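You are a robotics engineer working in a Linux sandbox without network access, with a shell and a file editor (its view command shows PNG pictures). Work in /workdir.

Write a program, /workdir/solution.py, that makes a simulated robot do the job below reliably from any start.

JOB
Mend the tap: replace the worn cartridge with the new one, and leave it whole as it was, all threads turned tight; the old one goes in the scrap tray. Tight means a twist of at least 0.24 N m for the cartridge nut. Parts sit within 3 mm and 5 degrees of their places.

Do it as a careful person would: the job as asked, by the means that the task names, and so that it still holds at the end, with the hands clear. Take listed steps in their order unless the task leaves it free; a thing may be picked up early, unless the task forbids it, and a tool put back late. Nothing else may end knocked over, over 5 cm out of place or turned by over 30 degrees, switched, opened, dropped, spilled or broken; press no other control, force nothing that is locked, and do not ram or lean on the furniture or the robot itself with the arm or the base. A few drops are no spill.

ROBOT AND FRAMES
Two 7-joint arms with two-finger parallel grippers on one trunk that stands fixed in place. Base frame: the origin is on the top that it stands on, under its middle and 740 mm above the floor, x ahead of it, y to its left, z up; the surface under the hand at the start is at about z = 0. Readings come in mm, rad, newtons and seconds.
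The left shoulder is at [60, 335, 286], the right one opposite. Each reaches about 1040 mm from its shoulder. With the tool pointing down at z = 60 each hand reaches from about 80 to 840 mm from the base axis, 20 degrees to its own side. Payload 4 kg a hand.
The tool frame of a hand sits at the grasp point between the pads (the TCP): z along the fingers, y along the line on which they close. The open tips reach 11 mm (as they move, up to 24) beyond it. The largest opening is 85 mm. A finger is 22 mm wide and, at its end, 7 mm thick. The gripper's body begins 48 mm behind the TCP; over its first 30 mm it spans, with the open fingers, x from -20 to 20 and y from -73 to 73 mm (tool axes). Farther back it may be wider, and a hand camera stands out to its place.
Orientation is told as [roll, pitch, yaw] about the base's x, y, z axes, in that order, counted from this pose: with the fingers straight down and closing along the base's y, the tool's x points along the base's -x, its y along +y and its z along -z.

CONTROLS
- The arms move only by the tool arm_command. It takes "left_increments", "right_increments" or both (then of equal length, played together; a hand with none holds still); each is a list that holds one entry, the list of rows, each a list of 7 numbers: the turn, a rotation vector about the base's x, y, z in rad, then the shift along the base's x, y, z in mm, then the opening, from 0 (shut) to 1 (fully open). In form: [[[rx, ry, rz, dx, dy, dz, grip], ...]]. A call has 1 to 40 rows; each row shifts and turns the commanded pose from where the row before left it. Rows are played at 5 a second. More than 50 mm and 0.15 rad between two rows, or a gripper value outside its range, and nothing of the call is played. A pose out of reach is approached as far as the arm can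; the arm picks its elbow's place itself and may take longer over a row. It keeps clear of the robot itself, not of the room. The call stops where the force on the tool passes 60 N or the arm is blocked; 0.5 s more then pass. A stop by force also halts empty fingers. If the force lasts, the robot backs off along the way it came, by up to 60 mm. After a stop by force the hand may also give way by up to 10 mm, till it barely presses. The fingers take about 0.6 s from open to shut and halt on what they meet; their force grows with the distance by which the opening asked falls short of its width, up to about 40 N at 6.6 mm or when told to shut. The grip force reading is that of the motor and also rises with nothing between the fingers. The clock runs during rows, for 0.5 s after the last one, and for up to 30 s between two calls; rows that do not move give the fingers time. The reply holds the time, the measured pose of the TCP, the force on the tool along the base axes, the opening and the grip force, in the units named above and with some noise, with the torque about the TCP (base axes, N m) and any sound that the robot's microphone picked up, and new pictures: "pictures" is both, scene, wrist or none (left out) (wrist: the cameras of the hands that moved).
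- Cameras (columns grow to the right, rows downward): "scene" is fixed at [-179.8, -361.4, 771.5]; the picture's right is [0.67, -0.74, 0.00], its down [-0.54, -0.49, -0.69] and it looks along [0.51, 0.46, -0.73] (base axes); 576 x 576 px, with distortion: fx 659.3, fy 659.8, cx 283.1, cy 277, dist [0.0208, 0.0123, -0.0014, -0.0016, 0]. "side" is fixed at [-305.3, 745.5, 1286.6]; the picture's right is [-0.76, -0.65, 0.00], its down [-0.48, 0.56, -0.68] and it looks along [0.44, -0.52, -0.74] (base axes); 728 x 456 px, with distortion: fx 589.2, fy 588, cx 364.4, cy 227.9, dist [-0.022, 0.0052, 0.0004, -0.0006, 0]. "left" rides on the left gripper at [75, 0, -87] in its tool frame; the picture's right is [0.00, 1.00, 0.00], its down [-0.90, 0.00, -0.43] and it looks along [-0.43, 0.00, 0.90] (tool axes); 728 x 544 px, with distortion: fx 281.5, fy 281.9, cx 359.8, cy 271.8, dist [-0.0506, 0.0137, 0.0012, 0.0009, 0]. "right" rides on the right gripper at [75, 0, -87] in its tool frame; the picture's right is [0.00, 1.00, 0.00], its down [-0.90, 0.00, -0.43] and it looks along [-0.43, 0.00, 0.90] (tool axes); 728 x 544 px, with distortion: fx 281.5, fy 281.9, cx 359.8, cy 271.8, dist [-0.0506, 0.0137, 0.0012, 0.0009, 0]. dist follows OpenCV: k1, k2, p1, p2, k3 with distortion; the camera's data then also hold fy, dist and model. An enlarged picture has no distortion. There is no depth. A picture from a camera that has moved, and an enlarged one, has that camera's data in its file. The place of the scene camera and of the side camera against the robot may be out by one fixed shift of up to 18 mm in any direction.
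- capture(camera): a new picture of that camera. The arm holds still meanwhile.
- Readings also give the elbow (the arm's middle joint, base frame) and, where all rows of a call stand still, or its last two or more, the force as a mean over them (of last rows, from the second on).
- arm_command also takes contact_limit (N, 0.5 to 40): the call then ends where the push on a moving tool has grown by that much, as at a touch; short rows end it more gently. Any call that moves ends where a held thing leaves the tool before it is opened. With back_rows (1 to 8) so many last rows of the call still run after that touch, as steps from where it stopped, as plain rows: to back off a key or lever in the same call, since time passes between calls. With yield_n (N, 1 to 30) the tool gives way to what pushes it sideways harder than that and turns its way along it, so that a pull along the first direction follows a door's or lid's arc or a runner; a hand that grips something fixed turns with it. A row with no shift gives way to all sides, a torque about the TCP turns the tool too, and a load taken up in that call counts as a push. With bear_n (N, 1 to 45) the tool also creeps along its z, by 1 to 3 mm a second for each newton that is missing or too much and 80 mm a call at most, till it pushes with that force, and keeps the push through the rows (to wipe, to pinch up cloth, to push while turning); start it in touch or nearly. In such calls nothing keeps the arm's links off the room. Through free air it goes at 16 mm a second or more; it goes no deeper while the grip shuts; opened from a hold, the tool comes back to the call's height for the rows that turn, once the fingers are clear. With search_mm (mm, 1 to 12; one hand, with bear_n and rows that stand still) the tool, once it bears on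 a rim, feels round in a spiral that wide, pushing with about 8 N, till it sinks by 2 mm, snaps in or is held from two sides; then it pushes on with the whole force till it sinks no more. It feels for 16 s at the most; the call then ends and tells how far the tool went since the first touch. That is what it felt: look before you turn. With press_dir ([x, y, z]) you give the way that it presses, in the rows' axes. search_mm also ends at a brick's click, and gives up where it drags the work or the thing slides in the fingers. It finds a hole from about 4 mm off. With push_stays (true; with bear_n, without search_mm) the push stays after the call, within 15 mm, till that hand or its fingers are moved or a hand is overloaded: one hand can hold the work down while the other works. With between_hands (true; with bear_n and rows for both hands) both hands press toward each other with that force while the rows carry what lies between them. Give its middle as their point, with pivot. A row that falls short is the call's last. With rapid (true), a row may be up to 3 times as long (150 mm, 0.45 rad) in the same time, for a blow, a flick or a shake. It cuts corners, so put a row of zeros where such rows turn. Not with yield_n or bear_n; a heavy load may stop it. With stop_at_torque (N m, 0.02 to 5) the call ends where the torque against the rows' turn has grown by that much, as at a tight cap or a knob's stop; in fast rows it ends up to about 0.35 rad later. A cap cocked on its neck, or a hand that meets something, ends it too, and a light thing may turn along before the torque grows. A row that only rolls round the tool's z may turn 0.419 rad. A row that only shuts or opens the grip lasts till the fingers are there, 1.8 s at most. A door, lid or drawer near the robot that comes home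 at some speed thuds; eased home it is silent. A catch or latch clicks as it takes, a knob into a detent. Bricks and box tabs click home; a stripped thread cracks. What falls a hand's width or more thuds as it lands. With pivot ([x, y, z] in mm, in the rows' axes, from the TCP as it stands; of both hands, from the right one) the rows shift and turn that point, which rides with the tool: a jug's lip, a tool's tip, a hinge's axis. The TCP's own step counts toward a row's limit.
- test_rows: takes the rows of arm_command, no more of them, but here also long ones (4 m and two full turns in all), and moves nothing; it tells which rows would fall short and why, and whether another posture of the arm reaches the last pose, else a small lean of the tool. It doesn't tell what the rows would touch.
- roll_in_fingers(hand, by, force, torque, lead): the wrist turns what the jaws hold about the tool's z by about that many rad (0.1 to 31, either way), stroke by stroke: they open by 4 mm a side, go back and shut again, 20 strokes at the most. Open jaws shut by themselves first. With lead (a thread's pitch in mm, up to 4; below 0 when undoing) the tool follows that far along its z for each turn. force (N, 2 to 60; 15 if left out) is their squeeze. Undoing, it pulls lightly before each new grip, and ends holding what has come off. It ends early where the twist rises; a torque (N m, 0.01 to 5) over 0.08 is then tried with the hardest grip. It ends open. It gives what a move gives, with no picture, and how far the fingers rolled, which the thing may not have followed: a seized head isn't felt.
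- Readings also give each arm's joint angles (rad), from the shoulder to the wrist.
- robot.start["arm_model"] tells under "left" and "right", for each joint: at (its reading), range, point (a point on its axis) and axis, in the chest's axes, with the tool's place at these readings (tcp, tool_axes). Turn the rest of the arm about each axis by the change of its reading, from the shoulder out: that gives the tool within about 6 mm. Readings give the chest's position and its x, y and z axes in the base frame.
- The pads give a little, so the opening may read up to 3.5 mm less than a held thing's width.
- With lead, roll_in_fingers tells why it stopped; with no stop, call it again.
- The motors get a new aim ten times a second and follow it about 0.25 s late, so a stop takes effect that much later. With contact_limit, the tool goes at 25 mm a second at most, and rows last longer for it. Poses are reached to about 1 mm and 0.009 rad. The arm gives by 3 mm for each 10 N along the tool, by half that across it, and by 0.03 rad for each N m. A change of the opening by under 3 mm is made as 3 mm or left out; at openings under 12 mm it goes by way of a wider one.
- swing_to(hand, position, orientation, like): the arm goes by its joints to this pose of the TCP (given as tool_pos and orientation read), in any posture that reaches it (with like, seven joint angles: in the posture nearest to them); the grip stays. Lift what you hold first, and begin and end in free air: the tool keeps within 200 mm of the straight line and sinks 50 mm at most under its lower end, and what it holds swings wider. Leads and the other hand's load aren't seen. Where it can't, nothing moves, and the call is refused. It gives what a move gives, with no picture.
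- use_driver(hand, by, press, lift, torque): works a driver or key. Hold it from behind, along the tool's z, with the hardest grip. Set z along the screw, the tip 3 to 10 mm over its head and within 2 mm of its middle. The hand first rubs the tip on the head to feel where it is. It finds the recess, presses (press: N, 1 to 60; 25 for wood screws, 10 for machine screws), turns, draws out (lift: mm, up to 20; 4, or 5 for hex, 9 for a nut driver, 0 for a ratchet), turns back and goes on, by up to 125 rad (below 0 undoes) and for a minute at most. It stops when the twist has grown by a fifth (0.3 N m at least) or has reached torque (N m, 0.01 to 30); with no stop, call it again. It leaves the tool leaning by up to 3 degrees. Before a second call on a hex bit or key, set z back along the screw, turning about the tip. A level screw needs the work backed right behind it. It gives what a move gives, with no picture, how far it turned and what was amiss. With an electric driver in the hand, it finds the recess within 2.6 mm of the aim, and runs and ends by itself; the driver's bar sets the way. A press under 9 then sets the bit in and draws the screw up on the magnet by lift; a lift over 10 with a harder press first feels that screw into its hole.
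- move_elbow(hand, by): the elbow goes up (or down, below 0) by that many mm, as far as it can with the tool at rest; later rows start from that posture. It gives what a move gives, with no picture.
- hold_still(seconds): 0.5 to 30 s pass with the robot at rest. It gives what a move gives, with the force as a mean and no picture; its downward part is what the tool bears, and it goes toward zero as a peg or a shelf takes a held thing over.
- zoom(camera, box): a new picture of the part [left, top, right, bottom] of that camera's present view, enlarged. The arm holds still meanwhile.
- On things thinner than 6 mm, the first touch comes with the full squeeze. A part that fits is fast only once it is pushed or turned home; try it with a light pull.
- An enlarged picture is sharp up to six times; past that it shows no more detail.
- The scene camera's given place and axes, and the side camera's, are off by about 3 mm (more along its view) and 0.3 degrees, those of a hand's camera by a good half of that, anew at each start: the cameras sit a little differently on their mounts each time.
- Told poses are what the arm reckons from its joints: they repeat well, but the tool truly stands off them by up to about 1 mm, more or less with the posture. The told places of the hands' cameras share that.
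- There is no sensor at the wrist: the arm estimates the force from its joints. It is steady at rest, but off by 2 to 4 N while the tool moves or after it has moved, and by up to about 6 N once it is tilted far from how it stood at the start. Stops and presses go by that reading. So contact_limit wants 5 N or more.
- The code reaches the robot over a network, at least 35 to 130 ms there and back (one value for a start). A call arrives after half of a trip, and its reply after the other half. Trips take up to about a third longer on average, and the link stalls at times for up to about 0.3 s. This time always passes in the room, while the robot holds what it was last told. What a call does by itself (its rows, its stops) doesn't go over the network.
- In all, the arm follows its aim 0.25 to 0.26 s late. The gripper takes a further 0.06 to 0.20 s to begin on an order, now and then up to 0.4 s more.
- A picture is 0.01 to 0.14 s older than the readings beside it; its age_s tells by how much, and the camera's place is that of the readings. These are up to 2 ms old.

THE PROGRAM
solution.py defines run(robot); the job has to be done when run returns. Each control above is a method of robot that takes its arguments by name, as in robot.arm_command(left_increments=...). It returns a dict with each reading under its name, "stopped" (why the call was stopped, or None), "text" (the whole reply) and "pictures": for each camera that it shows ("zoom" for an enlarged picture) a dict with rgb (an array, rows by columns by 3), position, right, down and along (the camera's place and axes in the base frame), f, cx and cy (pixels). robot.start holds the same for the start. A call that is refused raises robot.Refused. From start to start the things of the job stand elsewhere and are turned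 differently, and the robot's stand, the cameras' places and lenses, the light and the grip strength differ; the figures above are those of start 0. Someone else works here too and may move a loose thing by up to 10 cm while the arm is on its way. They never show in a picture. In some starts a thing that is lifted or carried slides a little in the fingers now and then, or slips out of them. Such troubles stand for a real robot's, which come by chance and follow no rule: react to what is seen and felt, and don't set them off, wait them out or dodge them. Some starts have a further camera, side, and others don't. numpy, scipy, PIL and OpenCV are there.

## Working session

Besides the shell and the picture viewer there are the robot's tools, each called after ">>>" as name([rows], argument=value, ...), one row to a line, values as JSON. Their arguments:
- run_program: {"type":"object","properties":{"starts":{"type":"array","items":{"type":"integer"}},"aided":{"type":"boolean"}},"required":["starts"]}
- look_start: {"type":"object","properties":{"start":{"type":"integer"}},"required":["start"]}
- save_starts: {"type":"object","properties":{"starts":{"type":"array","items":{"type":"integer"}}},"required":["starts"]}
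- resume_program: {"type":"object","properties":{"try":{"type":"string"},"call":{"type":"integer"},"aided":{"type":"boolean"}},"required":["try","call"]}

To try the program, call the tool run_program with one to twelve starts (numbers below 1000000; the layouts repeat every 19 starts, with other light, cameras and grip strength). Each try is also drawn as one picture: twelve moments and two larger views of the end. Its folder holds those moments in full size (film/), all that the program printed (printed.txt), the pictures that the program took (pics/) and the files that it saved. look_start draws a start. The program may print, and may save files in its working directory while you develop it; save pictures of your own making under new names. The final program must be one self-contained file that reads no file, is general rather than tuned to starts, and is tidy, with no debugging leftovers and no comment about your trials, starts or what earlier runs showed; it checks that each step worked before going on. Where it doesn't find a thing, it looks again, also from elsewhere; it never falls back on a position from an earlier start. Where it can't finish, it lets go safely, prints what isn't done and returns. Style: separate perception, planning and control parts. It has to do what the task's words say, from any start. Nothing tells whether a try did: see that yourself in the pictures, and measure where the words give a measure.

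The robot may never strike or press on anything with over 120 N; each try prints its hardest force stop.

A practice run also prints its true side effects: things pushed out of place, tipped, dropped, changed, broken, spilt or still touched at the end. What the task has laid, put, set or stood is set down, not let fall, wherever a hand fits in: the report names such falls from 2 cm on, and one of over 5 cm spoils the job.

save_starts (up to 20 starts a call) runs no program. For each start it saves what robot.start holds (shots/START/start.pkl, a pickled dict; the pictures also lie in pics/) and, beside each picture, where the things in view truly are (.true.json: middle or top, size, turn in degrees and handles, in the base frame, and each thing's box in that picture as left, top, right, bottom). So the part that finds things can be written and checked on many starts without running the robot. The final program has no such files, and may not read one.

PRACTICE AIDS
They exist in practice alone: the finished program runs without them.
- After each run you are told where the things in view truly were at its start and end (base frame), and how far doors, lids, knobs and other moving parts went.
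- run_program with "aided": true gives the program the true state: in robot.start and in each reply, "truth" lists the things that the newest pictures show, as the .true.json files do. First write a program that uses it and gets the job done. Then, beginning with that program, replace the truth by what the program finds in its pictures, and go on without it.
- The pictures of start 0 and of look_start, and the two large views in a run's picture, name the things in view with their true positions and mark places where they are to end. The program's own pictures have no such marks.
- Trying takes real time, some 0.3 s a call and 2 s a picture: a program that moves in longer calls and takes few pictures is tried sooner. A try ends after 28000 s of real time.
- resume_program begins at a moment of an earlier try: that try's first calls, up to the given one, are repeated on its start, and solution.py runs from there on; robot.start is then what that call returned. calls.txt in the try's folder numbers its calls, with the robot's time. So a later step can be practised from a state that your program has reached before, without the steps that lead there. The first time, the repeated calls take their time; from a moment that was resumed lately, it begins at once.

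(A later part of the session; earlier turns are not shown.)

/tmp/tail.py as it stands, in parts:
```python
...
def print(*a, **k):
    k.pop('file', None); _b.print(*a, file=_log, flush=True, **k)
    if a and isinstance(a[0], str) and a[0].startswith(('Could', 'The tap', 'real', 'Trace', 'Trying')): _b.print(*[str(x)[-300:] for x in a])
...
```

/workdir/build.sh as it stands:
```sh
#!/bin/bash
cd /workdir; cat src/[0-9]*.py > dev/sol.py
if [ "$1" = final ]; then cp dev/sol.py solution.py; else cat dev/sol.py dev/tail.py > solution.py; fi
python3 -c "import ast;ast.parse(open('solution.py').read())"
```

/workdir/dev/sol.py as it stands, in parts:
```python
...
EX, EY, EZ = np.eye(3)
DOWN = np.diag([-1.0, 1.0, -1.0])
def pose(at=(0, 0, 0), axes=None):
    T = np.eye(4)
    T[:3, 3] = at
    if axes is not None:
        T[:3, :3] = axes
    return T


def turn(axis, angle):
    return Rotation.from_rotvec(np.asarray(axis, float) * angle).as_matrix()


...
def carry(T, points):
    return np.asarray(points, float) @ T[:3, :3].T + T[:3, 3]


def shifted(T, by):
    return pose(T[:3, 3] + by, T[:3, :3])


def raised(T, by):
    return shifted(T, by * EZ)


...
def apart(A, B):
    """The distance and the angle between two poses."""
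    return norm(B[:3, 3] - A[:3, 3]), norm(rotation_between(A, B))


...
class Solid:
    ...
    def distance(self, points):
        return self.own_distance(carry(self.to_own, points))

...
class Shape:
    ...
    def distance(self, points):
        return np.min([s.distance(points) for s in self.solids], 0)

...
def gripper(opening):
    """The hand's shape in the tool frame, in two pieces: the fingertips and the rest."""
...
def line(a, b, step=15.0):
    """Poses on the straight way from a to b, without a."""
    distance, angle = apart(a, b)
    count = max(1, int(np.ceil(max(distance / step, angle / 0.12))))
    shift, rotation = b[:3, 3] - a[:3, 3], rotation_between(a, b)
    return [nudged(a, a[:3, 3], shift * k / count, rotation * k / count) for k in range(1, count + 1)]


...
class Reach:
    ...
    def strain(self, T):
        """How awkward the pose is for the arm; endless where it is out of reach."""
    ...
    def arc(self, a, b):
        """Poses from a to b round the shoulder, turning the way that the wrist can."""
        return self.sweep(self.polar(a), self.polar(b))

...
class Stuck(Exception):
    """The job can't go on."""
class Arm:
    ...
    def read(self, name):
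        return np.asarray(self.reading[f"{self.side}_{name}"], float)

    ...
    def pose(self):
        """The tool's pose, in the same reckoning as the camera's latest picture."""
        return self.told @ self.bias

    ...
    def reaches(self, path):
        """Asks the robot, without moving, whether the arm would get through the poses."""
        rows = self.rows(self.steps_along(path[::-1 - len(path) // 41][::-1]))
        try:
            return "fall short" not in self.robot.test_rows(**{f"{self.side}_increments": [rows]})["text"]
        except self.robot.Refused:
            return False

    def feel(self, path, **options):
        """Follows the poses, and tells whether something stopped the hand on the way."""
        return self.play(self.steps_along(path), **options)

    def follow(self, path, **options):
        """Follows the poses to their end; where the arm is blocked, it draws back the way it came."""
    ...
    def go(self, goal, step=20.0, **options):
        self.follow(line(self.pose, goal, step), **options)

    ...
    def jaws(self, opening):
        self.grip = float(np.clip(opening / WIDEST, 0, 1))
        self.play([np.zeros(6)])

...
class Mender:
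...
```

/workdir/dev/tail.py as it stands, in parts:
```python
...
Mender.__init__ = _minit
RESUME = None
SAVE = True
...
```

```bash
cd /workdir && cat src/50_control.py; sed -n 1,330p src/60_task.py
```

```text
# ======================================================================================
# Control: one arm with its hand and its camera
# ======================================================================================

class Mishap(Exception):
    """A step went wrong in a way that a new try may mend."""


class Stuck(Exception):
    """The job can't go on."""


class Arm:
    def __init__(self, robot, side):
        self.robot, self.side = robot, side
        self.reading = robot.start
        self.reach = Reach(robot.start, side)
        self.grip = 1.0
        self.load = None
        self.snapped = False
        picture = robot.start["pictures"][side]
        self.slant, self.balance = pose(), white_balance(picture)
        self.lens = Camera(picture, self.slant)
        self.bias = pose()
        self.first_view = self.view(picture)

    def read(self, name):
        return np.asarray(self.reading[f"{self.side}_{name}"], float)

    @property
    def opening(self):
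        return float(np.clip(self.read("gripper_width"), 0, WIDEST))

    @property
    def holding(self):
        """Whether there is a load, and the fingers are as far apart as it would keep them."""
        return bool(self.load) and self.opening > 0.55 * min(grip.width for grip in self.load.part.grips)

    @property
    def told(self):
        return pose(self.read("tool_pos"), Rotation.from_euler("xyz", self.read("orientation")).as_matrix() @ DOWN)

    @property
    def pose(self):
        """The tool's pose, in the same reckoning as the camera's latest picture."""
        return self.told @ self.bias

    def view(self, picture):
        view = View(picture, self.slant, self.balance, self.opening)
        self.bias = inverse(self.told) @ view.hand
        return view

    def look(self):
        return self.view(self.robot.capture(camera=self.side)["pictures"][self.side])

    def look_at(self, point, radius):
        self.lens.place(self.pose @ MOUNT @ self.slant)
        reply = self.robot.zoom(camera=self.side, box=self.lens.box_round(point, radius))
        return self.view(reply["pictures"]["zoom"])

    def call(self, control, **arguments):
        """Runs a control and gives the reason why it stopped, if it did."""
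        try:
            self.reading = getattr(self.robot, control)(**arguments)
        except self.robot.Refused as refusal:
            raise Mishap(f"{control} was refused: {refusal}") from refusal
        for sound in re.findall(r"\b(snap|pop)\b", self.reading["text"]):
            self.snapped = sound == "snap"
        return self.reading["stopped"]

    def rows(self, steps):
        return [[*map(float, step), self.grip] for step in steps]

    def play(self, steps, **options):
        """Plays steps of turn and shift with the present grip."""
        rows, stop = self.rows(steps), None
        while not self.load or self.holding:
            if stop or not rows:
                return stop
            stop = self.call("arm_command", **{f"{self.side}_increments": [rows[:40]]}, **options)
            rows = rows[40:]
        raise Mishap(f"the {self.load.part.name} has slipped out of the fingers")

    def steps_along(self, path):
        return [np.r_[rotation_between(a, b), b[:3, 3] - a[:3, 3]] for a, b in zip([self.pose, *path], path)]

    def reaches(self, path):
        """Asks the robot, without moving, whether the arm would get through the poses."""
        rows = self.rows(self.steps_along(path[::-1 - len(path) // 41][::-1]))
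        try:
            return "fall short" not in self.robot.test_rows(**{f"{self.side}_increments": [rows]})["text"]
        except self.robot.Refused:
            return False

    def feel(self, path, **options):
        """Follows the poses, and tells whether something stopped the hand on the way."""
        return self.play(self.steps_along(path), **options)

    def follow(self, path, **options):
        """Follows the poses to their end; where the arm is blocked, it draws back the way it came."""
        poses = [self.pose, *path]
        stop = self.feel(path, **options)
        if stop and "blocked" in stop:
            nearest = np.argmin([np.dot(apart(self.pose, T), (1, 200)) for T in poses])
            self.feel(line(self.pose, poses[max(0, nearest - 3)]))
        if not stop and 6 < apart(self.pose, path[-1])[0] < 25:
            stop = self.feel(line(self.pose, path[-1]), **options)
        distance, angle = apart(self.pose, path[-1])
        if stop or distance > 6 or angle > 0.06:
            raise Mishap(stop or f"the hand ended {distance:.0f} mm and {angle:.2f} rad from its aim")

    def go(self, goal, step=20.0, **options):
        self.follow(line(self.pose, goal, step), **options)

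    def settle(self, goal):
        """Takes up what is left between the hand and a goal close by."""
        for _ in range(2):
            distance, angle = apart(self.pose, goal)
            if distance > 0.35 or angle > 0.007:
                self.go(goal, 4)

    def straighten(self):
        """In free air, brings an elbow that stands out sideways up into the plane of the arm."""
        joints, sense = self.read("joint angles"), self.reach.sense
        if abs(joints[2]) > 0.9:
            goal = self.reach.over(self.pose[:3, 3], sense * np.clip(joints[6], -2.3, 2.3))
            _, azimuth, bend, roll = self.reach.posture(goal)
            self.call("swing_to", hand=self.side, position=goal[:3, 3].tolist(), orientation=[0, 0, yaw_of(goal)],
                      like=[sense * azimuth, 0.1, 0, joints[3], 0, bend, sense * roll])

    def raise_elbow(self):
        """Brings an elbow that has strayed to the side back up, where it is clear of the room."""
        azimuth = self.reach.posture(self.pose)[1]
        if abs((self.read("elbow") - self.reach.shoulder) @ turn(EZ, azimuth)[:, 1]) > 110:
            self.call("move_elbow", hand=self.side, by=300)

    def jaws(self, opening):
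        self.grip = float(np.clip(opening / WIDEST, 0, 1))
        self.play([np.zeros(6)])

    def let_go(self, opening):
        self.load = None
        self.jaws(opening)

    def press(self, force):
        """Pushes slowly straight down till it takes that force."""
        self.feel(line(self.pose, raised(self.pose, -6 - 0.6 * force), 1.2), contact_limit=force)

    def drag(self, shift):
        """Moves sideways while bearing down lightly on what the fingertips touch."""
        steps = self.steps_along(line(self.pose, shifted(self.pose, shift), 4))
        self.play([np.zeros(6)] * 6 + steps, bear_n=8, press_dir=[0, 0, -1])

    def roll(self, angle, pitch=0.0, pace=0.2, **options):
        """Rolls the hand about its own axis, anticlockwise as seen from behind, following a thread of
        that pitch. At up to 0.2 rad a row the wrist does this alone; faster, the elbow swings out."""
        count = int(np.ceil(abs(angle) / pace))
        twist = -self.pose[:3, 2] * angle / max(count, 1)
        return self.play([np.r_[twist, twist * pitch / (2 * np.pi)]] * count, **options)


# ======================================================================================
# The job
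# ======================================================================================

TRIES = 10
SURE = 0.35           # the support from which a fit is believed where the part is expected
FOUND = 0.47          # and where it is searched for
NUT_TORQUE = 0.5      # N m, well over what counts as tight
SNAP_FORCES = 22, 27, 34   # N, tried in turn to push the dome cover and the lever home
STROKE = 4 * np.pi / 3     # rad that the hand turns the nut back with one grip
ENTRY = {NEW: 38, NUT: 17.3, DOME: 14, LEVER: 11.3}   # mm over its seat where a part first meets the tap
MOST_SKEW = {NEW: 6.5, LEVER: 3.3}   # degrees; the cartridge's pegs keep it nearer than its dots can show
STANDS_PROUD = {NEW: 2.5, NUT: 7.5, DOME: 5, LEVER: 6}  # mm over its seat where it may come to rest unpushed


class Mender:
    def __init__(self, robot):
        self.robot = robot
        self.world = World()
        self.arms = {side: Arm(robot, side) for side in ("left", "right")}
        self.work_with("right")
        self.tap = None
        self.panorama = []
        self.surveyed = []
        self.lost = {}
        self.nut_turns = 0

    def work_with(self, side):
        self.arm = self.arms[side]
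        self.idle = next(arm for arm in self.arms.values() if arm is not self.arm)
        self.planner = Planner(self.world, self.arm.reach)

    def steps(self):
        return [("find the tap, the tray and the new cartridge", self.survey),
                ("take off the lever", lambda: self.put_aside(LEVER)),
                ("take off the dome cover", lambda: self.put_aside(DOME)),
                ("unscrew the nut", lambda: self.put_aside(NUT)),
                ("put the worn cartridge in the scrap tray", self.scrap),
                ("put in the new cartridge", lambda: self.put_on(NEW)),
                ("screw the nut tight", self.fasten),
                ("push on the dome cover", lambda: self.put_on(DOME)),
                ("push on the lever", lambda: self.put_on(LEVER))]

    # ---- Getting about ----------------------------------------------------------------

    def travel(self, goal, *onward):
        """Takes the hand to the goal, if there is a way there and to the poses that come after it."""
        arm = self.arm
        arm.raise_elbow()
        for path in self.planner.routes(arm.pose, goal, arm.opening, arm.load):
            if arm.reaches([*path, *onward]):
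                arm.follow(path)
                return True
        arm.reach.barred.append(goal)
        return False

    def make_way(self, *places, gain=40):
        """Swings the idle arm away from the tap and the places, where that gains it so many mm."""
        idle, places = self.idle, [self.tap[:3, 3], *places]
        busy = np.vstack([spaced(p, self.arm.reach.shoulder, 50) for p in places] + places)
        self.mind(idle, self.arm)
        try:
            for goal in Planner(self.world, idle.reach).restings(idle.pose, busy, gain)[:4]:
                path = idle.reach.arc(idle.pose, goal)
                if idle.reaches(path):
                    idle.follow(path)
                    break
        finally:
            self.mind(self.arm, idle)

    def mind(self, moving, still):
        """Notes where one arm stands still, for the other to keep away from it."""
        self.world.places[OTHER_HAND] = still.pose
        moving.reach.other_arm = np.linspace(still.reach.shoulder, backed(still.pose, still.reach.hand)[:3, 3], 8)[:, :2]

    def persist(self, step):
        """Runs the step till it ends without a mishap."""
        self.arm.reach.barred.clear()
        for _ in range(TRIES):
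            try:
                if step() is not False:
                    return
            except Mishap as mishap:
                print(f"Trying again: {mishap}.")
                self.recover()
        raise Stuck(f"it did not work in {TRIES} tries")

    def recover(self):
        """Leaves the hand empty and in free air; a part that was in it is to be looked for."""
        arm = self.arm
        for _ in range(2):
            if arm.holding:
                try:
                    arm.feel(line(arm.pose, raised(arm.pose, np.clip(230 - arm.pose[2, 3], 1, STAND_OFF)), 10))
                    self.park(self.planner.parking(arm.load.part, self.tap))
                    return
                except Mishap as mishap:
                    print(f"Could not set it aside: {mishap}.")
        self.lower_load()
        if arm.load:
            self.lost[arm.load.part] = carry(arm.pose @ arm.load.pose, arm.load.part.pivot)
        arm.let_go(max(arm.opening + 8, 30))
        arm.feel(line(arm.pose, backed(arm.pose, np.clip(260 - arm.pose[2, 3], 1, STAND_OFF))))

    def lower_load(self):
        """Lowers what the hand holds till it rests on something."""
        arm = self.arm
        if arm.holding:
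            drop = carry(arm.pose @ arm.load.pose, arm.load.part.skin)[:, 2].min()
            with contextlib.suppress(Mishap):
                arm.feel(line(arm.pose, raised(arm.pose, -drop), 3), contact_limit=7)

    # ---- Survey -----------------------------------------------------------------------

    def survey(self):
        views = [arm.first_view for arm in self.arms.values()]
        for view in views:
            self.world.table.add(view)
        self.tap = find_tap(views)
        if self.tap is None:
            self.tap = self.explore(views, find_tap, "tap")
        self.place_tap(views)
        picture = self.robot.start["pictures"]["scene"]
        tray = find_box(TRAY, "red", [*views, View(picture, pose(), white_balance(picture))], [])
        places = [self.tap[:3, 3], *blue_spots(views)[:1]]
        if tray is not None:
            places.append(tray[:3, 3])
            self.world.table.leave_out(TRAY, tray)
        self.work_with(choose_side(self.robot.start, places))
        self.persist(lambda: self.rest_idle_arm(places))
        self.persist(self.circle_the_tap)
        self.place_tap(self.panorama)
        fixtures = {BLOCK: find_box(BLOCK, "wood", self.panorama, self.world.others()),
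                    LEAFLET: find_leaflet(self.tap, self.panorama, self.world.others())}
        self.world.places.update({shape: T for shape, T in fixtures.items() if T is not None})
        self.find_tray(list(self.panorama))
        for shape, T in self.world.others(OTHER_HAND):
            self.world.table.leave_out(shape, T)
        self.lost[NEW] = None
        self.persist(lambda: self.search(NEW))
        self.world.table.leave_out(NEW, self.world.places[NEW])
        self.surveyed = self.world.others()

    def find_tray(self, views):
        self.world.places[TRAY] = self.explore(
            views, lambda views: find_box(TRAY, "red", views, self.world.others()), "scrap tray")

    def place_tap(self, views):
        self.world.places.update({SLAB: self.tap, BODY: self.tap})
        self.world.places.update({part: self.seat(part) for part in (WORN, NUT, DOME, LEVER)})
        self.world.places[SPOUT] = find_spout(self.tap, views)
        self.world.table.leave_out(SLAB, self.tap)

    def seat(self, part):
        return raised(self.tap, part.seat)

    def explore(self, views, find, name):
        """Adds views from new places over the table till `find` gives something."""
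        for _ in range(10):
            found = find(views)
            if found is not None:
                return found
            goal = self.planner.lookout([view.hand for view in views])
            if goal is None:
                break
            if self.travel(goal):
                views.append(self.arm.look())
                self.world.table.add(views[-1])
        raise Stuck(f"the {name} is nowhere to be seen")

    def rest_idle_arm(self, places):
        """Draws the idle arm in toward its shoulder and swings it away from the work as far as it sees room."""
        idle = self.idle
        idle.straighten()
        radius, azimuth, _, yaw = idle.reach.polar(idle.pose)[:4]
        idle.follow(idle.reach.arc(idle.pose, idle.reach.from_polar([min(radius, 280), azimuth, 440, yaw, 0, 0, 0])))
        for _ in range(4):
            self.world.table.add(idle.look())
            self.make_way(*places, gain=5)

    def circle_the_tap(self):
        """Turns the hand over the tap, high for the lie of the table and low for the lever's
        dots, which tell how the camera sits on the hand and just where the tap's axis is."""
        arm, sightings, panorama = self.arm, [], []
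        dots = carry(self.seat(LEVER), LEVER.dots.mean(0))
        arm.go(raised(arm.pose, max(1, 350 - arm.pose[2, 3])), 30)
        arm.straighten()
        first = np.sign(arm.reach.posture(arm.pose)[3])
        tour = [(330, roll) for roll in (2.4, 1.2, 0, -1.2, -2.4)] + [(225, roll) for roll in (-2.3, -0.8, 0.8, 2.3)]
        for z, roll in tour:
            goal = arm.reach.over(np.r_[dots[:2], z], first * roll)
            while np.isinf(arm.reach.strain(goal)) and goal[2, 3] > 230:
                goal = raised(goal, -10)
            if not panorama:
                arm.follow(arm.reach.arc(arm.pose, raised(goal, 20)))
            arm.follow(arm.reach.arc(arm.pose, goal))
            if z > 300:
                panorama.append(arm.look())
                self.world.table.add(panorama[-1])
            view = arm.look_at(dots, 25)
            sightings += [(view, pixels) for pixels, T in dot_pairs(view) if apart(T, self.seat(LEVER))[0] < 15][:1]
        if len(sightings) < 6:
            raise Mishap("the lever's dots don't show")
        arm.slant, axis, misfit = calibrate(sightings)
        if misfit > 0.6:
            raise Mishap("the views of the lever's dots disagree")
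        for view in panorama:
            view.place(view.told @ arm.slant)
        slab = refine(SLAB, self.tap, panorama, self.world.others(SLAB), STANDING, np.eye(3), 5)
        self.tap, self.panorama = upright(np.r_[axis, 0], yaw_of(slab.pose)), panorama

    # ---- Finding a part ---------------------------------------------------------------

    def look_at(self, part, T):
        return self.arm.look_at(carry(T, part.middle), part.radius + 10)

    def lose(self, part, why):
        self.lost[part] = carry(self.world.places.pop(part), part.pivot)
        raise Mishap(why)

    def sight(self, part, standing=True):
        """Fits the part where it is believed to be, from where the hand is; else it is lost."""
        T, others = self.world.places[part], self.world.others(part)
        views = [self.look_at(part, T)]
        fit = (locate_standing if standing and tilt_of(T) < 1e-3 else locate_near)(part, T, views, others)
        if fit.support < SURE:
            self.lose(part, f"the {part.name} is not where it was")
        return nearest_alike(part, fit.pose, T)

    def search(self, part):
        """Looks for a lost part at one likely spot after the other."""
        last, tried = self.lost[part], []
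        self.arm.jaws(WIDEST)
        if last is not None and norm(last[:2] - self.tap[:2, 3]) < 30 and last[2] > 85:
            if self.examine(part, self.seat(part)[:3, 3] + part.pivot, part.seat + np.arange(0, 42, 3.0)):
                return
        for spot in self.likely_spots(part, last):
            if all(norm(spot[:2] - other[:2]) > 12 for other in tried):
                tried.append(spot)
                levels = self.world.levels_near(spot)
                if self.examine(part, np.r_[spot[:2], levels[-1] + 15], levels):
                    return
        raise Mishap(f"the {part.name} was not found")

    def likely_spots(self, part, last):
        """Where the part was last; then what has changed since the survey, as seen from the places
        of the survey and at last from others."""
        if last is None:
            yield from blue_spots(self.panorama)[:2]
        elif last[2] < 70:
            yield last
        places, pairs = self.world.resting_places(self.tap[:3, 3]), []
        known = [(shape, T) for shape, T in self.world.others() + self.surveyed
                 if isinstance(shape, Part) and shape is not part or shape in (BODY, SPOUT)]
        for least, views in ((0.1, self.panorama[::2]), (0.04, self.panorama[1::2])):
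            pairs += [(before, self.arm.look()) for before in views if self.travel(before.hand)]
            yield from blue_spots([now for _, now in pairs])[:1] if part is NEW else []
            yield from changed_spots(pairs, known, places, least)
        visited = [view.hand for view in self.panorama]
        for _ in range(4):
            visited.append(self.planner.lookout(visited))
            if visited[-1] is None:
                break
            if self.travel(visited[-1]):
                now = self.arm.look()
                before = min(self.panorama, key=lambda view: norm(view.eye - now.eye))
                yield from changed_spots([(before, now)], self.world.others(), places, 0.12)[:2]

    def examine(self, part, spot, levels):
        """Looks at a spot from several sides; tells whether the part lies there, and notes how."""
        views = []
        self.make_way(spot)
        for goal in self.planner.viewpoints(spot, 130, 3):
            if self.travel(goal):
                views.append(self.arm.look_at(spot, part.radius + 28))
        if len(views) < 2:
            return False
        T, support = locate_anyhow(part, spot, levels, views, self.world.others(part))
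        if support < FOUND or (T[2, 3] < 80 and self.world.overlaps(part, T)):
            return False
        if not has_its_colour(part, T, views):
            return False
        self.world.places[part] = self.world.at_rest(part, T)
        del self.lost[part]
        return True

    def check_load(self):
        """Sees how the part sits in the fingers now; tells whether that is as before."""
        arm = self.arm
        part, before = arm.load
        view = self.look_at(part, arm.pose @ before)
        fit = locate_held(part, view.hand @ before, view)
        if fit.support < SURE:
            raise Mishap(f"it does not show how the {part.name} sits in the fingers")
        arm.load = Load(part, nearest_alike(part, inverse(view.hand) @ fit.pose, before))
        return alike(before, arm.load.pose, 2.5, 0.06)

    def check_tray(self):
        """Sees from over the tray whether it is still there, and else finds it anew."""
        arm = self.arm
        T, others = self.world.places.pop(TRAY), self.world.others(TRAY)
        others.append((arm.load.part, arm.pose @ arm.load.pose))
        fit = locate(TRAY, [T], lattice(ticks_within(6, 3), ticks_within(6, 3), [0]), [arm.look()], others, STANDING, 3)
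        if fit.support > 0.25 and apart(fit.pose, T)[0] < 6:
            self.world.places[TRAY] = T
            return True
        arm.go(raised(arm.pose, 280 - arm.pose[2, 3]))
        self.find_tray([arm.look()])
        return False

    # ---- Handling a part --------------------------------------------------------------

    def approach(self, part, targets, pitch=np.pi):
        """Goes to stand off from the best grasp that takes the part to one of the targets; gives that grasp."""
        for _ in range(TRIES):
            grasp = self.planner.grasp(part, self.world.places[part], targets, pitch)
            if grasp is None:
                break
            hand = self.world.places[part] @ grasp.pose
            if self.travel(backed(hand, STAND_OFF), hand):
                return grasp
        return None

    def take_hold(self, part, grasp):
        """Shuts the fingers on the part ahead. None if it has moved and needs a new plan."""
        arm = self.arm
        believed = self.world.places[part]
        arm.jaws(grasp.width + grasp.gap)
        T = self.world.places[part] = self.sight(part)
        distance, angle = apart(T, believed)
```

```bash
cd /workdir && sed -n 330,660p src/60_task.py
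```

```text
        distance, angle = apart(T, believed)
        cramped = np.isinf(self.planner.tightness(part, T, grasp._replace(reserve=grasp.reserve - 2)))
        if distance > 5 or angle > 0.15 or cramped:
            return None
        hand = T @ grasp.pose
        arm.go(backed(hand, 32))
        try:
            arm.go(hand, 5, contact_limit=9)
        except Mishap:
            self.lose(part, f"the fingers met something on their way round the {part.name}")
        arm.settle(hand)
        arm.jaws(0)
        if not -7 < arm.opening - grasp.width < 2.5:
            self.lose(part, f"the fingers did not close on the {part.name} as they should")
        held = inverse(arm.pose) @ T
        return Load(part, shifted(held, -EY * carry(held, part.pivot)[1]))

    def pick(self, part, grasp):
        """Takes the part and lifts it clear; tells False if it had moved and needs a new plan."""
        arm = self.arm
        load = self.take_hold(part, grasp)
        if not load:
            return False
        if part is NUT and self.sits_level(NUT):
            self.unscrew(grasp.width)
        del self.world.places[part]
        arm.load, hand = load, arm.pose
        out = self.planner.way_out(hand, arm.opening, load)
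        path = line(hand, raised(hand, STAND_OFF) if out is None else out, 3)
        arm.follow(path[:5] + path[-1:4:-3][::-1])
        self.check_load()
        return True

    def grip_nut_anew(self, width, way):
        """Moves the grip on by whole flats, so that the wrist can then turn a full stroke that way."""
        arm = self.arm
        hand = arm.pose
        back = way * FLATS[1] * np.floor((way * arm.reach.posture(hand)[3] + 2.5) / FLATS[1])
        arm.jaws(width + JAW_GAP)
        arm.roll(-back)
        arm.raise_elbow()
        arm.settle(hand_down(np.r_[self.tap[:2, 3], hand[2, 3]], yaw_of(hand) - back))
        arm.jaws(0)

    def screw_down(self, width):
        """Turns the held nut on, stroke by stroke; tells whether it came to stand against the full twist."""
        arm = self.arm
        for _ in range(9):
            for angle, pitch, pace in ((STROKE, THREAD_PITCH, 0.15), (0.4, 0, 0.04)):
                self.grip_nut_anew(width, -1)
                roll = arm.reach.posture(arm.pose)[3]
                stop = arm.roll(-angle, pitch, pace, stop_at_torque=NUT_TORQUE)
                self.nut_turns += (roll - arm.reach.posture(arm.pose)[3]) / (2 * np.pi)
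                if not stop:
                    break
            else:
                return True
        return False

    def unscrew(self, width):
        """Turns the held nut back, stroke by stroke, till a light pull takes it off its thread."""
        arm = self.arm
        for _ in range(9):
            self.grip_nut_anew(width, 1)
            hand, lead = arm.pose, THREAD_PITCH * STROKE / (2 * np.pi)
            arm.feel([raised(hand, 1)])
            if arm.roll(STROKE, THREAD_PITCH):
                raise Mishap("the nut does not turn")
            low = arm.pose[2, 3]
            if not arm.feel(line(arm.pose, raised(arm.pose, 7), 1.5), contact_limit=9) and arm.pose[2, 3] > low + 4.5:
                return
            arm.feel([raised(arm.pose, hand[2, 3] + lead - arm.pose[2, 3])])
        raise Mishap("the nut does not come off its thread")

    def placing(self, targets):
        """The best of the targets for the load as it is held, or None."""
        load = self.arm.load
        placing = self.planner.placing(load.part, Grasp(inverse(load.pose), self.arm.opening, 0.3), targets)
        return placing and placing[1]

    def head_for(self, targets, height):
        """Carries the load to stand off from the best target that there is a way to; gives that target."""
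        arm = self.arm
        for _ in range(2 * TRIES):
            target = self.placing(targets())
            if target is None:
                break
            if apart(arm.pose @ arm.load.pose, raised(target, height))[0] < 20:
                return target
            hand = target @ inverse(arm.load.pose)
            if self.travel(backed(hand, STAND_OFF), hand) and self.check_load():
                if targets != self.planner.scrapping or self.check_tray():
                    return target
        raise Mishap(f"the {arm.load.part.name} can't be put there as it is held")

    def bring_over(self, targets, height):
        """Carries the load to so many mm over the best of the targets, and gives that target."""
        arm = self.arm
        for _ in range(5):
            target = self.head_for(targets, height)
            over = raised(target, height)
            arm.go(over @ inverse(arm.load.pose), 5, contact_limit=12)
            self.check_load()
            distance, angle = apart(arm.pose @ arm.load.pose, over)
            if distance < 2 and angle < 0.06:
                arm.settle(over @ inverse(arm.load.pose))
                return target
        raise Mishap(f"the {arm.load.part.name} keeps sliding in the fingers")

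    def lower_to(self, target, force=6):
        """Lowers the load gently till it rests; gives how far over the target that is."""
        arm = self.arm
        arm.feel(line(arm.pose, raised(target, -2) @ inverse(arm.load.pose), 2), contact_limit=force)
        return (arm.pose @ arm.load.pose)[2, 3] - target[2, 3]

    def lower_into(self, seats):
        """Lowers the load into one of its seats, afresh where it catches; gives the pose it rests in."""
        arm, part = self.arm, self.arm.load.part
        for force in (6, 8, 9):
            target = self.bring_over(seats, ENTRY[part] + 8)
            proud = self.lower_to(target, force)
            if proud < STANDS_PROUD[part]:
                return raised(target, proud if part is NUT else 0)
            arm.go(raised(arm.pose, ENTRY[part] + 8 - proud), 4)
        raise Mishap(f"the {part.name} stopped {proud:.1f} mm short of its seat")

    def release(self, T):
        self.world.places[self.arm.load.part] = T
        self.arm.let_go(self.arm.opening + JAW_GAP)
        self.arm.go(backed(self.arm.pose, STAND_OFF))

    def set_down(self, targets):
        """Puts the load on the best of the targets; if it has to go there tipped, it is to be looked for."""
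        part = self.arm.load.part
        target = self.bring_over(targets, 12)
        if self.lower_to(target) > 3:
            raise Mishap(f"the {part.name} met something on its way down")
        if tilt_of(target) > 0.05:
            self.release(target)
            self.lost[part] = carry(self.world.places.pop(part), part.pivot)
        else:
            level = max(z for z in self.world.levels_near(target[:3, 3]) if z < target[2, 3] + 1)
            self.release(raised(target, level - target[2, 3]))
            self.world.places[part] = self.sight(part)

    def park(self, spots):
        self.set_down(lambda: spots)

    def fetch(self, part, targets, pitch=np.pi):
        """Picks the part up so that it can go to one of the targets. Where one grasp can't do
        that, it stands the part on the table instead, and tells False."""
        if part in self.lost:
            self.search(part)
        self.make_way(*(self.world.places[thing][:3, 3] for thing in ((part, TRAY) if part is WORN else (part,))))
        grasp = self.approach(part, targets(), pitch)
        if grasp:
            return self.pick(part, grasp)
        spots = self.planner.parking(part, self.tap)
        grasp = self.approach(part, spots)
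        if grasp is None:
            self.make_room(part, spots)
        elif self.pick(part, grasp):
            self.park(spots)
        return False

    def make_room(self, part, spots):
        """For a part that can't be taken where it lies: maps the table round it more fully, and
        if that shows no way either, drags the part into the open."""
        arm, T = self.arm, self.world.places[part]
        for goal in self.planner.viewpoints(T[:3, 3] * (1, 1, 0), 270, 4):
            if self.travel(goal):
                self.world.table.add(arm.look())
        self.world.table.leave_out(part, T)
        if self.approach(part, spots):
            return
        arm.jaws(DRAG_OPENING)
        for hand, shift in () if self.on_tap(part) else self.planner.drags(part, spots):
            if self.travel(backed(hand, STAND_OFF), hand, shifted(hand, shift)):
                self.lost[part] = carry(shifted(self.world.places.pop(part), shift), part.pivot)
                arm.go(backed(hand, 10))
                arm.feel(line(arm.pose, hand, 2) + line(hand, raised(hand, -12), 2), contact_limit=7)
                arm.drag(shift)
                arm.go(backed(arm.pose, STAND_OFF))
                return
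        raise Stuck(f"there is no way to take hold of the {part.name}")

    # ---- The steps --------------------------------------------------------------------

    def put_aside(self, part):
        def step():
            if part in self.lost:
                self.search(part)
            if not self.on_tap(part):
                return True
            if self.fetch(part, lambda: self.planner.parking(part, self.tap), 0.01):
                self.park(self.planner.parking(part, self.tap))
            return False

        self.persist(step)

    def scrap(self):
        def step():
            if WORN in self.lost:
                self.search(WORN)
            in_tray = carry(inverse(self.world.places[TRAY]) @ self.world.places[WORN], WORN.middle)
            if np.all(np.abs(in_tray) < (55, 40, 45)):
                return True
            if self.fetch(WORN, self.planner.scrapping):
                self.set_down(self.planner.scrapping)
            return False

        self.persist(step)

    def put_on(self, part):
        def seats():
            turns = np.arange(0, 2 * np.pi, np.pi / 6) if part in (NUT, DOME) else [0]
            return [Target(self.seat(part) @ upright((0, 0, 0), a), 0.5 * (a > 0)) for a in turns]

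        def step():
            if not self.fetch(part, seats, 0.3):
                return False
            self.arm.snapped = False
            T = self.lower_into(seats)
            if part is LEVER:
                self.arm.press(SNAP_FORCES[0])
            self.release(T)
            if part in (DOME, LEVER):
                self.snap_home(part)
            self.check_seated(part)

        self.persist(step)

    def snap_home(self, part):
        """Pushes on the part's top with both fingertips till it is heard to snap."""
        arm = self.arm
        for force in SNAP_FORCES:
            if arm.snapped:
                return
            top = raised(self.seat(part), part.solids[0].rims[:, 1].max() + tip_reach(22))
            hand = min((top @ hand_down((0, 0, 0), a) for a in (0, np.pi)), key=arm.reach.strain)
            arm.jaws(22)
            if self.travel(raised(hand, 40), hand):
                arm.go(raised(hand, STANDS_PROUD[part] + 2))
                arm.feel(line(arm.pose, hand, 1.5), contact_limit=6)
                arm.press(force)
                arm.go(raised(hand, STAND_OFF))
        if not arm.snapped:
            raise Mishap(f"the {part.name} has not snapped home")

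    def check_seated(self, part):
        """Sees that the part sits in the tap, and the right way round. What has snapped home is level."""
        self.arm.jaws(max(self.arm.opening, 60))
        T = self.world.places[part] = self.sight(part, standing=part in (DOME, LEVER))
        askew = abs(wrap(yaw_of(T) - yaw_of(self.tap))) > np.radians(MOST_SKEW.get(part, 180))
        if askew or not self.sits_level(part):
            raise Mishap(f"the {part.name} is not in its seat")
        if part is not NUT:
            self.world.places[part] = self.seat(part)

    def fasten(self):
        def step():
            if NUT in self.lost:
                self.search(NUT)
            if not self.sits_level(NUT):
                self.put_on(NUT)
                self.nut_turns = 0
            grasp = self.approach(NUT, [Target(self.world.places[NUT])], 0.01)
            if not grasp or not self.take_hold(NUT, grasp):
                return False
            tight = self.screw_down(grasp.width)
            self.arm.let_go(grasp.width + JAW_GAP)
            self.arm.go(backed(self.arm.pose, STAND_OFF))
            if tight and self.nut_turns > THREAD_TURNS - 0.5:
                self.world.places[NUT] = self.seat(NUT)
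                return True
            print("Trying again: the nut has not run down its whole thread.")
            self.put_aside(NUT)
            return False

        self.persist(step)

    def sits_level(self, part):
        off = inverse(self.seat(part)) @ self.world.places[part]
        return tilt_of(off) < 0.075 and norm(off[:2, 3]) < 3 and -3 < off[2, 3] < STANDS_PROUD[part]

    def on_tap(self, part):
        T = self.world.places[part]
        return norm(T[:2, 3] - self.tap[:2, 3]) < 45 and T[2, 3] > 70

    def stand_clear(self):
        if self.arm.load:
            self.recover()
        self.arm.feel(line(self.arm.pose, raised(self.arm.pose, max(1, 300 - self.arm.pose[2, 3]))))


def nearest_alike(part, T, like):
    """Of the poses in which the part is the same as at T, the one nearest to `like`."""
    if part.dots is not None:
        return T
    spin = yaw_of(inverse(T) @ like)
    return T @ upright((0, 0, 0), spin - wrap(spin, part.period) if part.period else spin)


def run(robot):
    mender = Mender(robot)
    steps = mender.steps()
    for done, (name, step) in enumerate(steps):
        try:
            step()
        except (Stuck, Mishap) as trouble:
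            print(f"Could not {name}: {trouble}.")
            print("Not done: " + "; ".join(name for name, _ in steps[done:]) + ".")
            break
    else:
        print("The tap is mended.")
    try:
        mender.stand_clear()
    except Mishap as mishap:
        print(f"Could not draw the hand clear: {mishap}.")
```

```bash
cd /workdir && ./build.sh && ls runs/039_start60 runs/039_start60/pics runs/039_start60/film | head -70; cat mont.py
```

```text
runs/039_start60:
calls.txt
film
film.png
log.txt
pics
printed.txt
solution.py

runs/039_start60/film:
00_0s.png
01_5s.png
02_16s.png
03_22s.png
04_29s.png
05_40s.png
06_53s.png
07_58s.png
08_60s.png
09_65s.png
10_75s.png
11_75s.png

runs/039_start60/pics:
048_zoom.json
048_zoom.png
056_scene.json
056_scene.png
063_scene.json
063_scene.png
import sys
from PIL import Image, ImageDraw
def mont(out, files, cols, w=None, labels=True):
    ims=[Image.open(f).convert('RGB') if isinstance(f,str) else Image.fromarray(f) for f in files]
    if w: ims=[i.resize((w,int(i.height*w/i.width)),Image.LANCZOS) for i in ims]
    W=max(i.width for i in ims);H=max(i.height for i in ims)
    rows=(len(ims)+cols-1)//cols
    M=Image.new('RGB',(W*cols,H*rows))
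    for k,i in enumerate(ims):
        if labels and isinstance(files[k],str):
            ImageDraw.Draw(i).text((3,3),files[k][-34:],fill=(255,255,0))
        M.paste(i,((k%cols)*W,(k//cols)*H))
    M.save(out)
if __name__=='__main__':
    mont(sys.argv[1],sys.argv[4:],int(sys.argv[2]),int(sys.argv[3]) or None)
```

```bash
cd /workdir && python3 mont.py /tmp/m.png 2 800 runs/039_start60/pics/056_scene.png runs/039_start60/pics/063_scene.png runs/039_start60/film/08_60s.png runs/039_start60/film/10_75s.png
```

```text
(no output)
```

View /tmp/m.png

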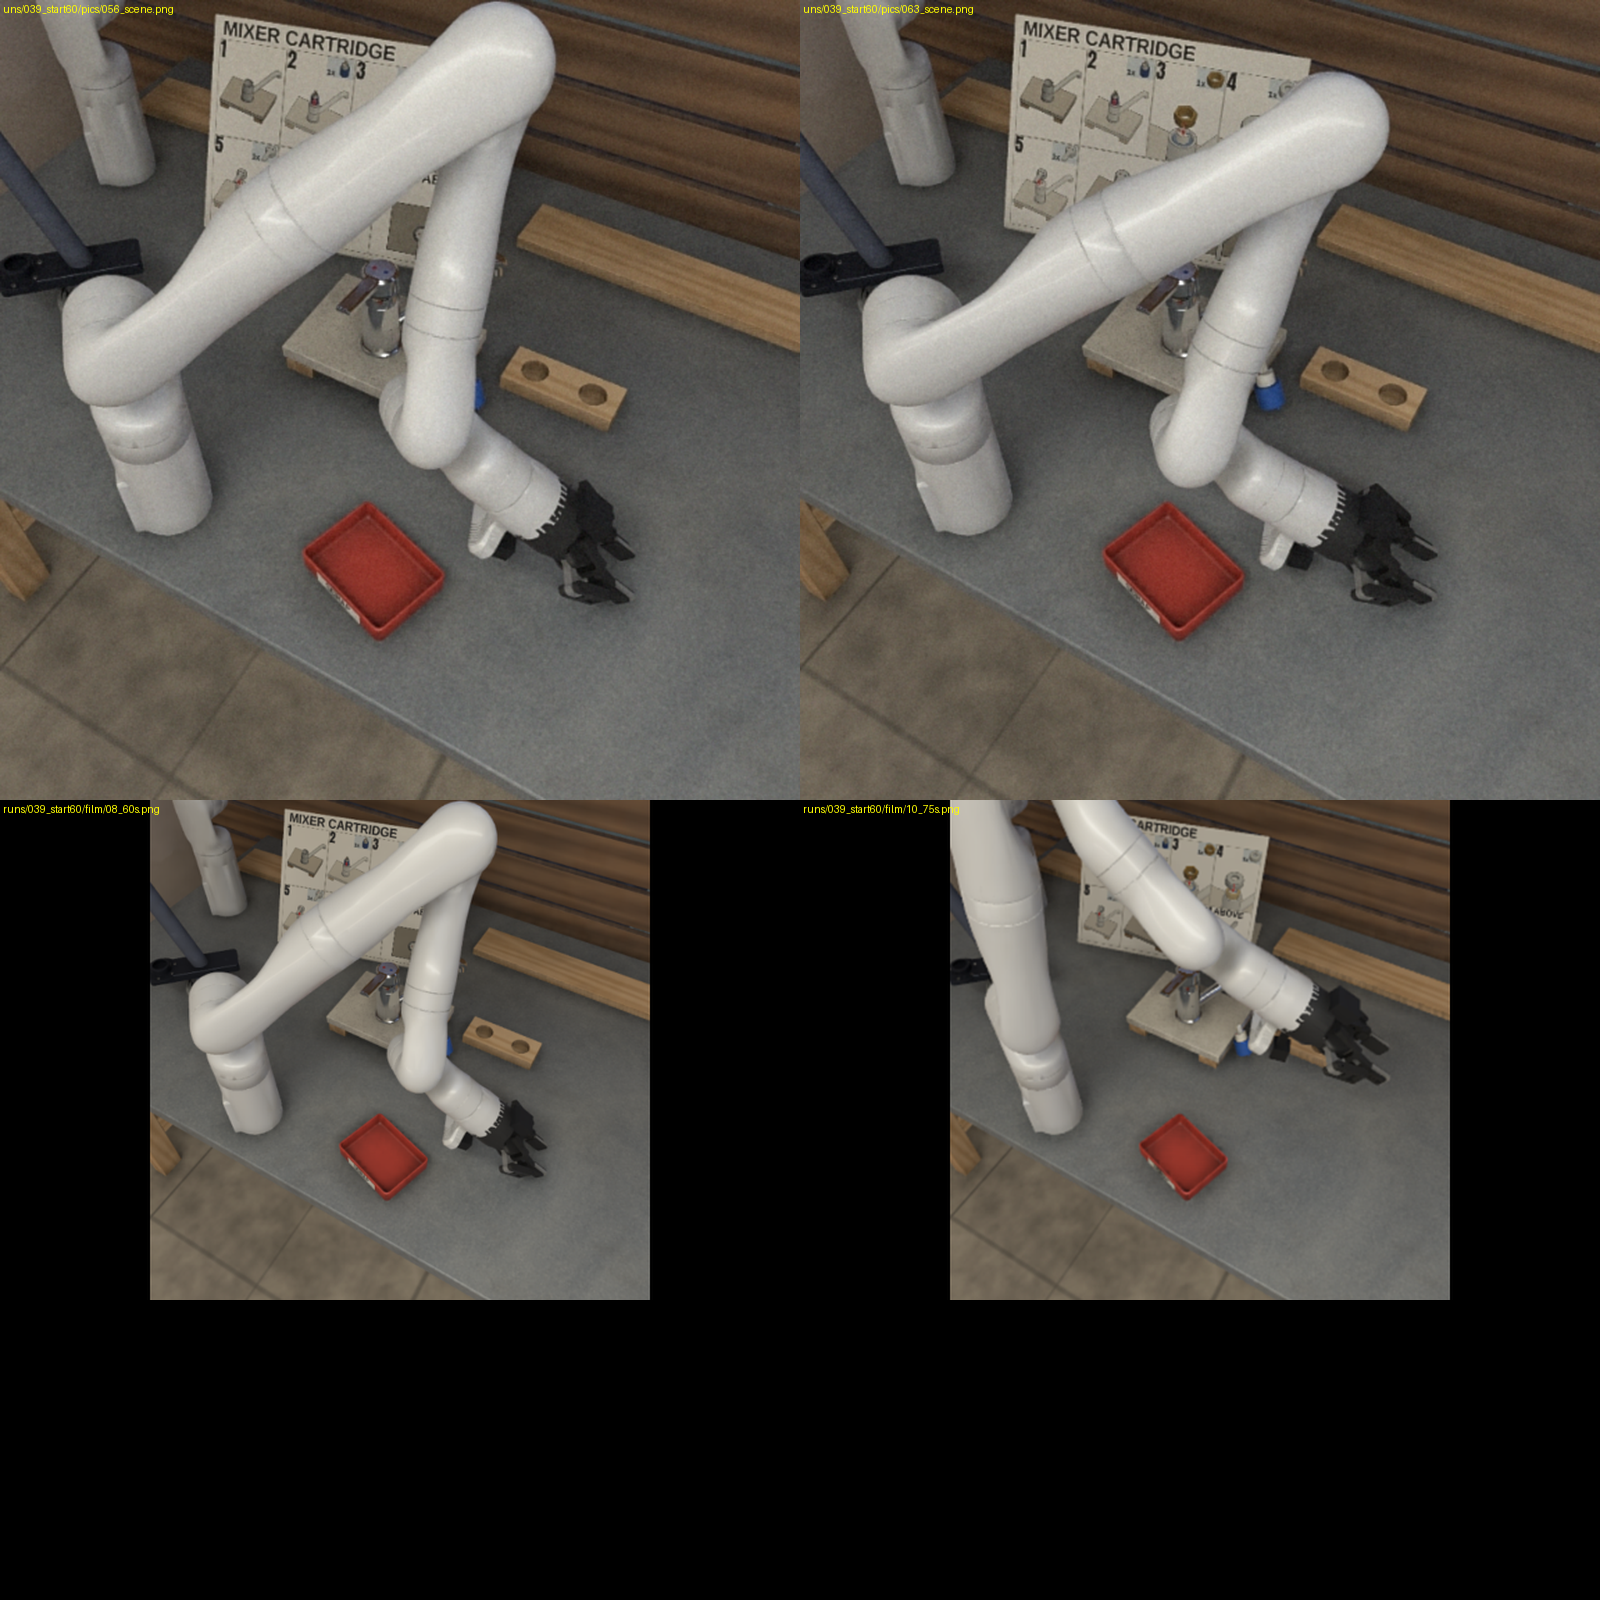

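```bash
cd /workdir && cat > /tmp/exp.py <<'EOF'
def _exp(self, part):
    arm=self.arm; arm.jaws(45)
    at=np.array([520,-480,150.])
    for sign,leans in ((1,(52,62,72)),(-1,(60,68,75,82))):
        for lean in leans:
            c=[pose(at,turn(EZ,az)@turn(EY,-np.radians(lean))@turn(EZ,0 if sign>0 else np.pi)@DOWN) for az in np.arange(0,6.28,0.1)]
            def ok(h):
                w=carry(h,[(0,0,-k) for k in (80,150,250,350)])*(1,1,0)+(0,0,30)
                return self.world.distance(w,cap=100.).min()>60
            c=[h for h in c if np.isfinite(arm.reach.strain(h)) and ok(h)]
            c.sort(key=lambda h: arm.reach.strain(h)+0.3*apart(arm.pose,h)[1])
            for hand in c[:6]:
                path=arm.reach.arc(arm.pose,raised(hand,60))+line(raised(hand,60),hand)
                if arm.reaches(path+[raised(hand,-120)]): break
            else:
                _b.print(sign,lean,'unreachable',len(c),_ctx['test'][:200]); continue
            arm.follow(path)
            low=min(carry(hand,s.skin)[:,2].min() for s in gripper(45))
            arm.feel(line(arm.pose,raised(hand,-low+8),10))
            stop=arm.feel(line(arm.pose,shifted(hand,-EZ*(at[2]-8)),2),contact_limit=7)
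            _b.print('cam x up %.2f'%hand[2,0],lean,'model %.1f'%(at[2]-low),'true %.1f'%arm.pose[2,3],(stop or '')[:60],arm.read('wrist_force'),arm.read('moment'),arm.read('joint angles'),arm.read('elbow'))
            self.robot.capture(camera='scene')
            arm.go(hand)
    raise Stuck('done')
Mender.put_aside=_exp
EOF
sed "s#^RESUME = None#RESUME = ('/workdir/runs/036_start60', 0)#" dev/tail.py > /tmp/tail.py && cat dev/sol.py /tmp/tail.py /tmp/exp.py > solution.py; grep -n "^RESUME" solution.py
```

```text
2400:RESUME = ('/workdir/runs/036_start60', 0)
```

>>> resume_program(try="036_start60", call=40)

```text
start 60: the program ran to its end; ended at 144 s after 46 calls; force stops 0; side effects: none; picture: runs/040_start60/film.png
truly, at the start (base frame, mm): new cartridge middle [441.0, -275.0, 34.0], turned 19.0 degrees; dome cover middle [354.0, -184.0, 134.0], turned -45.0 degrees; tap lever middle [331.0, -206.0, 160.0], turned -45.0 degrees; scrap top [264.0, -486.0, 4.0], turned -63.0 degrees; scrap tray middle [264.0, -486.0, 15.0], turned -63.0 degrees; leaflet middle [390.0, 123.0, 133.0], turned -31.0 degrees
truly, at the end (base frame, mm): new cartridge middle [441.0, -275.0, 34.0], turned 19.0 degrees; dome cover middle [354.0, -184.0, 134.0], turned -45.0 degrees; tap lever middle [331.0, -206.0, 160.0], turned -45.0 degrees; scrap top [264.0, -486.0, 4.0], turned -63.0 degrees; leaflet middle [390.0, 123.0, 133.0], turned -31.0 degrees; scrap tray middle [264.0, -486.0, 15.0], turned -63.0 degrees
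cam x up -0.79 52 model 36.6 true 22.6 stopped in row 15 (right hand): the force on the tool change [-0.7 -1.9  0.4] [ 0.41 -0.09  0.16] [-0.75  0.97  0.13  2.05 -1.62  1.   -0.17] [ 311.  -570.1  524. ]
cam x up -0.88 62 model 57.5 true 36.7 stopped in row 18 (right hand): the force on the tool change [-0.6 -2.3 -0.6] [ 0.41 -0.21  0.14] [-0.84  1.04  0.1   2.04 -1.63  1.15 -0.07] [ 300.  -603.9  497.2]
cam x up -0.95 72 model 76.7 true 56.8 stopped in row 18 (right hand): the force on the tool change [-0.6 -2.6 -1.5] [ 0.4  -0.37  0.  ] [-0.91  1.11  0.07  2.02 -1.6   1.29 -0.02] [ 287.  -631.   473.2]
cam x up 0.87 60 model 20.4 true 20.5 stopped in row 7 (right hand): the force on the tool changed [ 0.3 -1.7 -0.1] [ 0.34 -0.2   0.14] [-0.83  1.37 -0.36  0.94 -0.34  1.63  2.44] [ 331.9 -638.9  370.9]
cam x up 0.93 68 model 34.0 true 18.4 stopped in row 16 (right hand): the force on the tool change [-0.4 -0.9 -1.1] [ 0.2  -0.19  0.19] [-0.9   1.45 -0.39  0.92 -0.42  1.67  2.42] [ 315.  -661.   338.1]
cam x up 0.97 75 model 47.9 true 28.1 stopped in row 19 (right hand): the force on the tool change [ 0.2 -2.6 -0.4] [ 0.2  -0.23  0.12] [-0.91  1.51 -0.42  0.84 -0.45  1.77  2.4 ] [ 313.1 -665.   312. ]
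cam x up 0.99 82 model 61.0 true 40.1 stopped in row 18 (right hand): the force on the tool change [-0.5 -2.8 -0.3] [ 0.29 -0.24  0.13] [-0.97  1.55 -0.46  0.89 -0.52  1.77  2.39] [ 292.  -680.9  297. ]
Could not take off the lever: done.
real 125s cpu 1s calls 32 mem 135 MB
```

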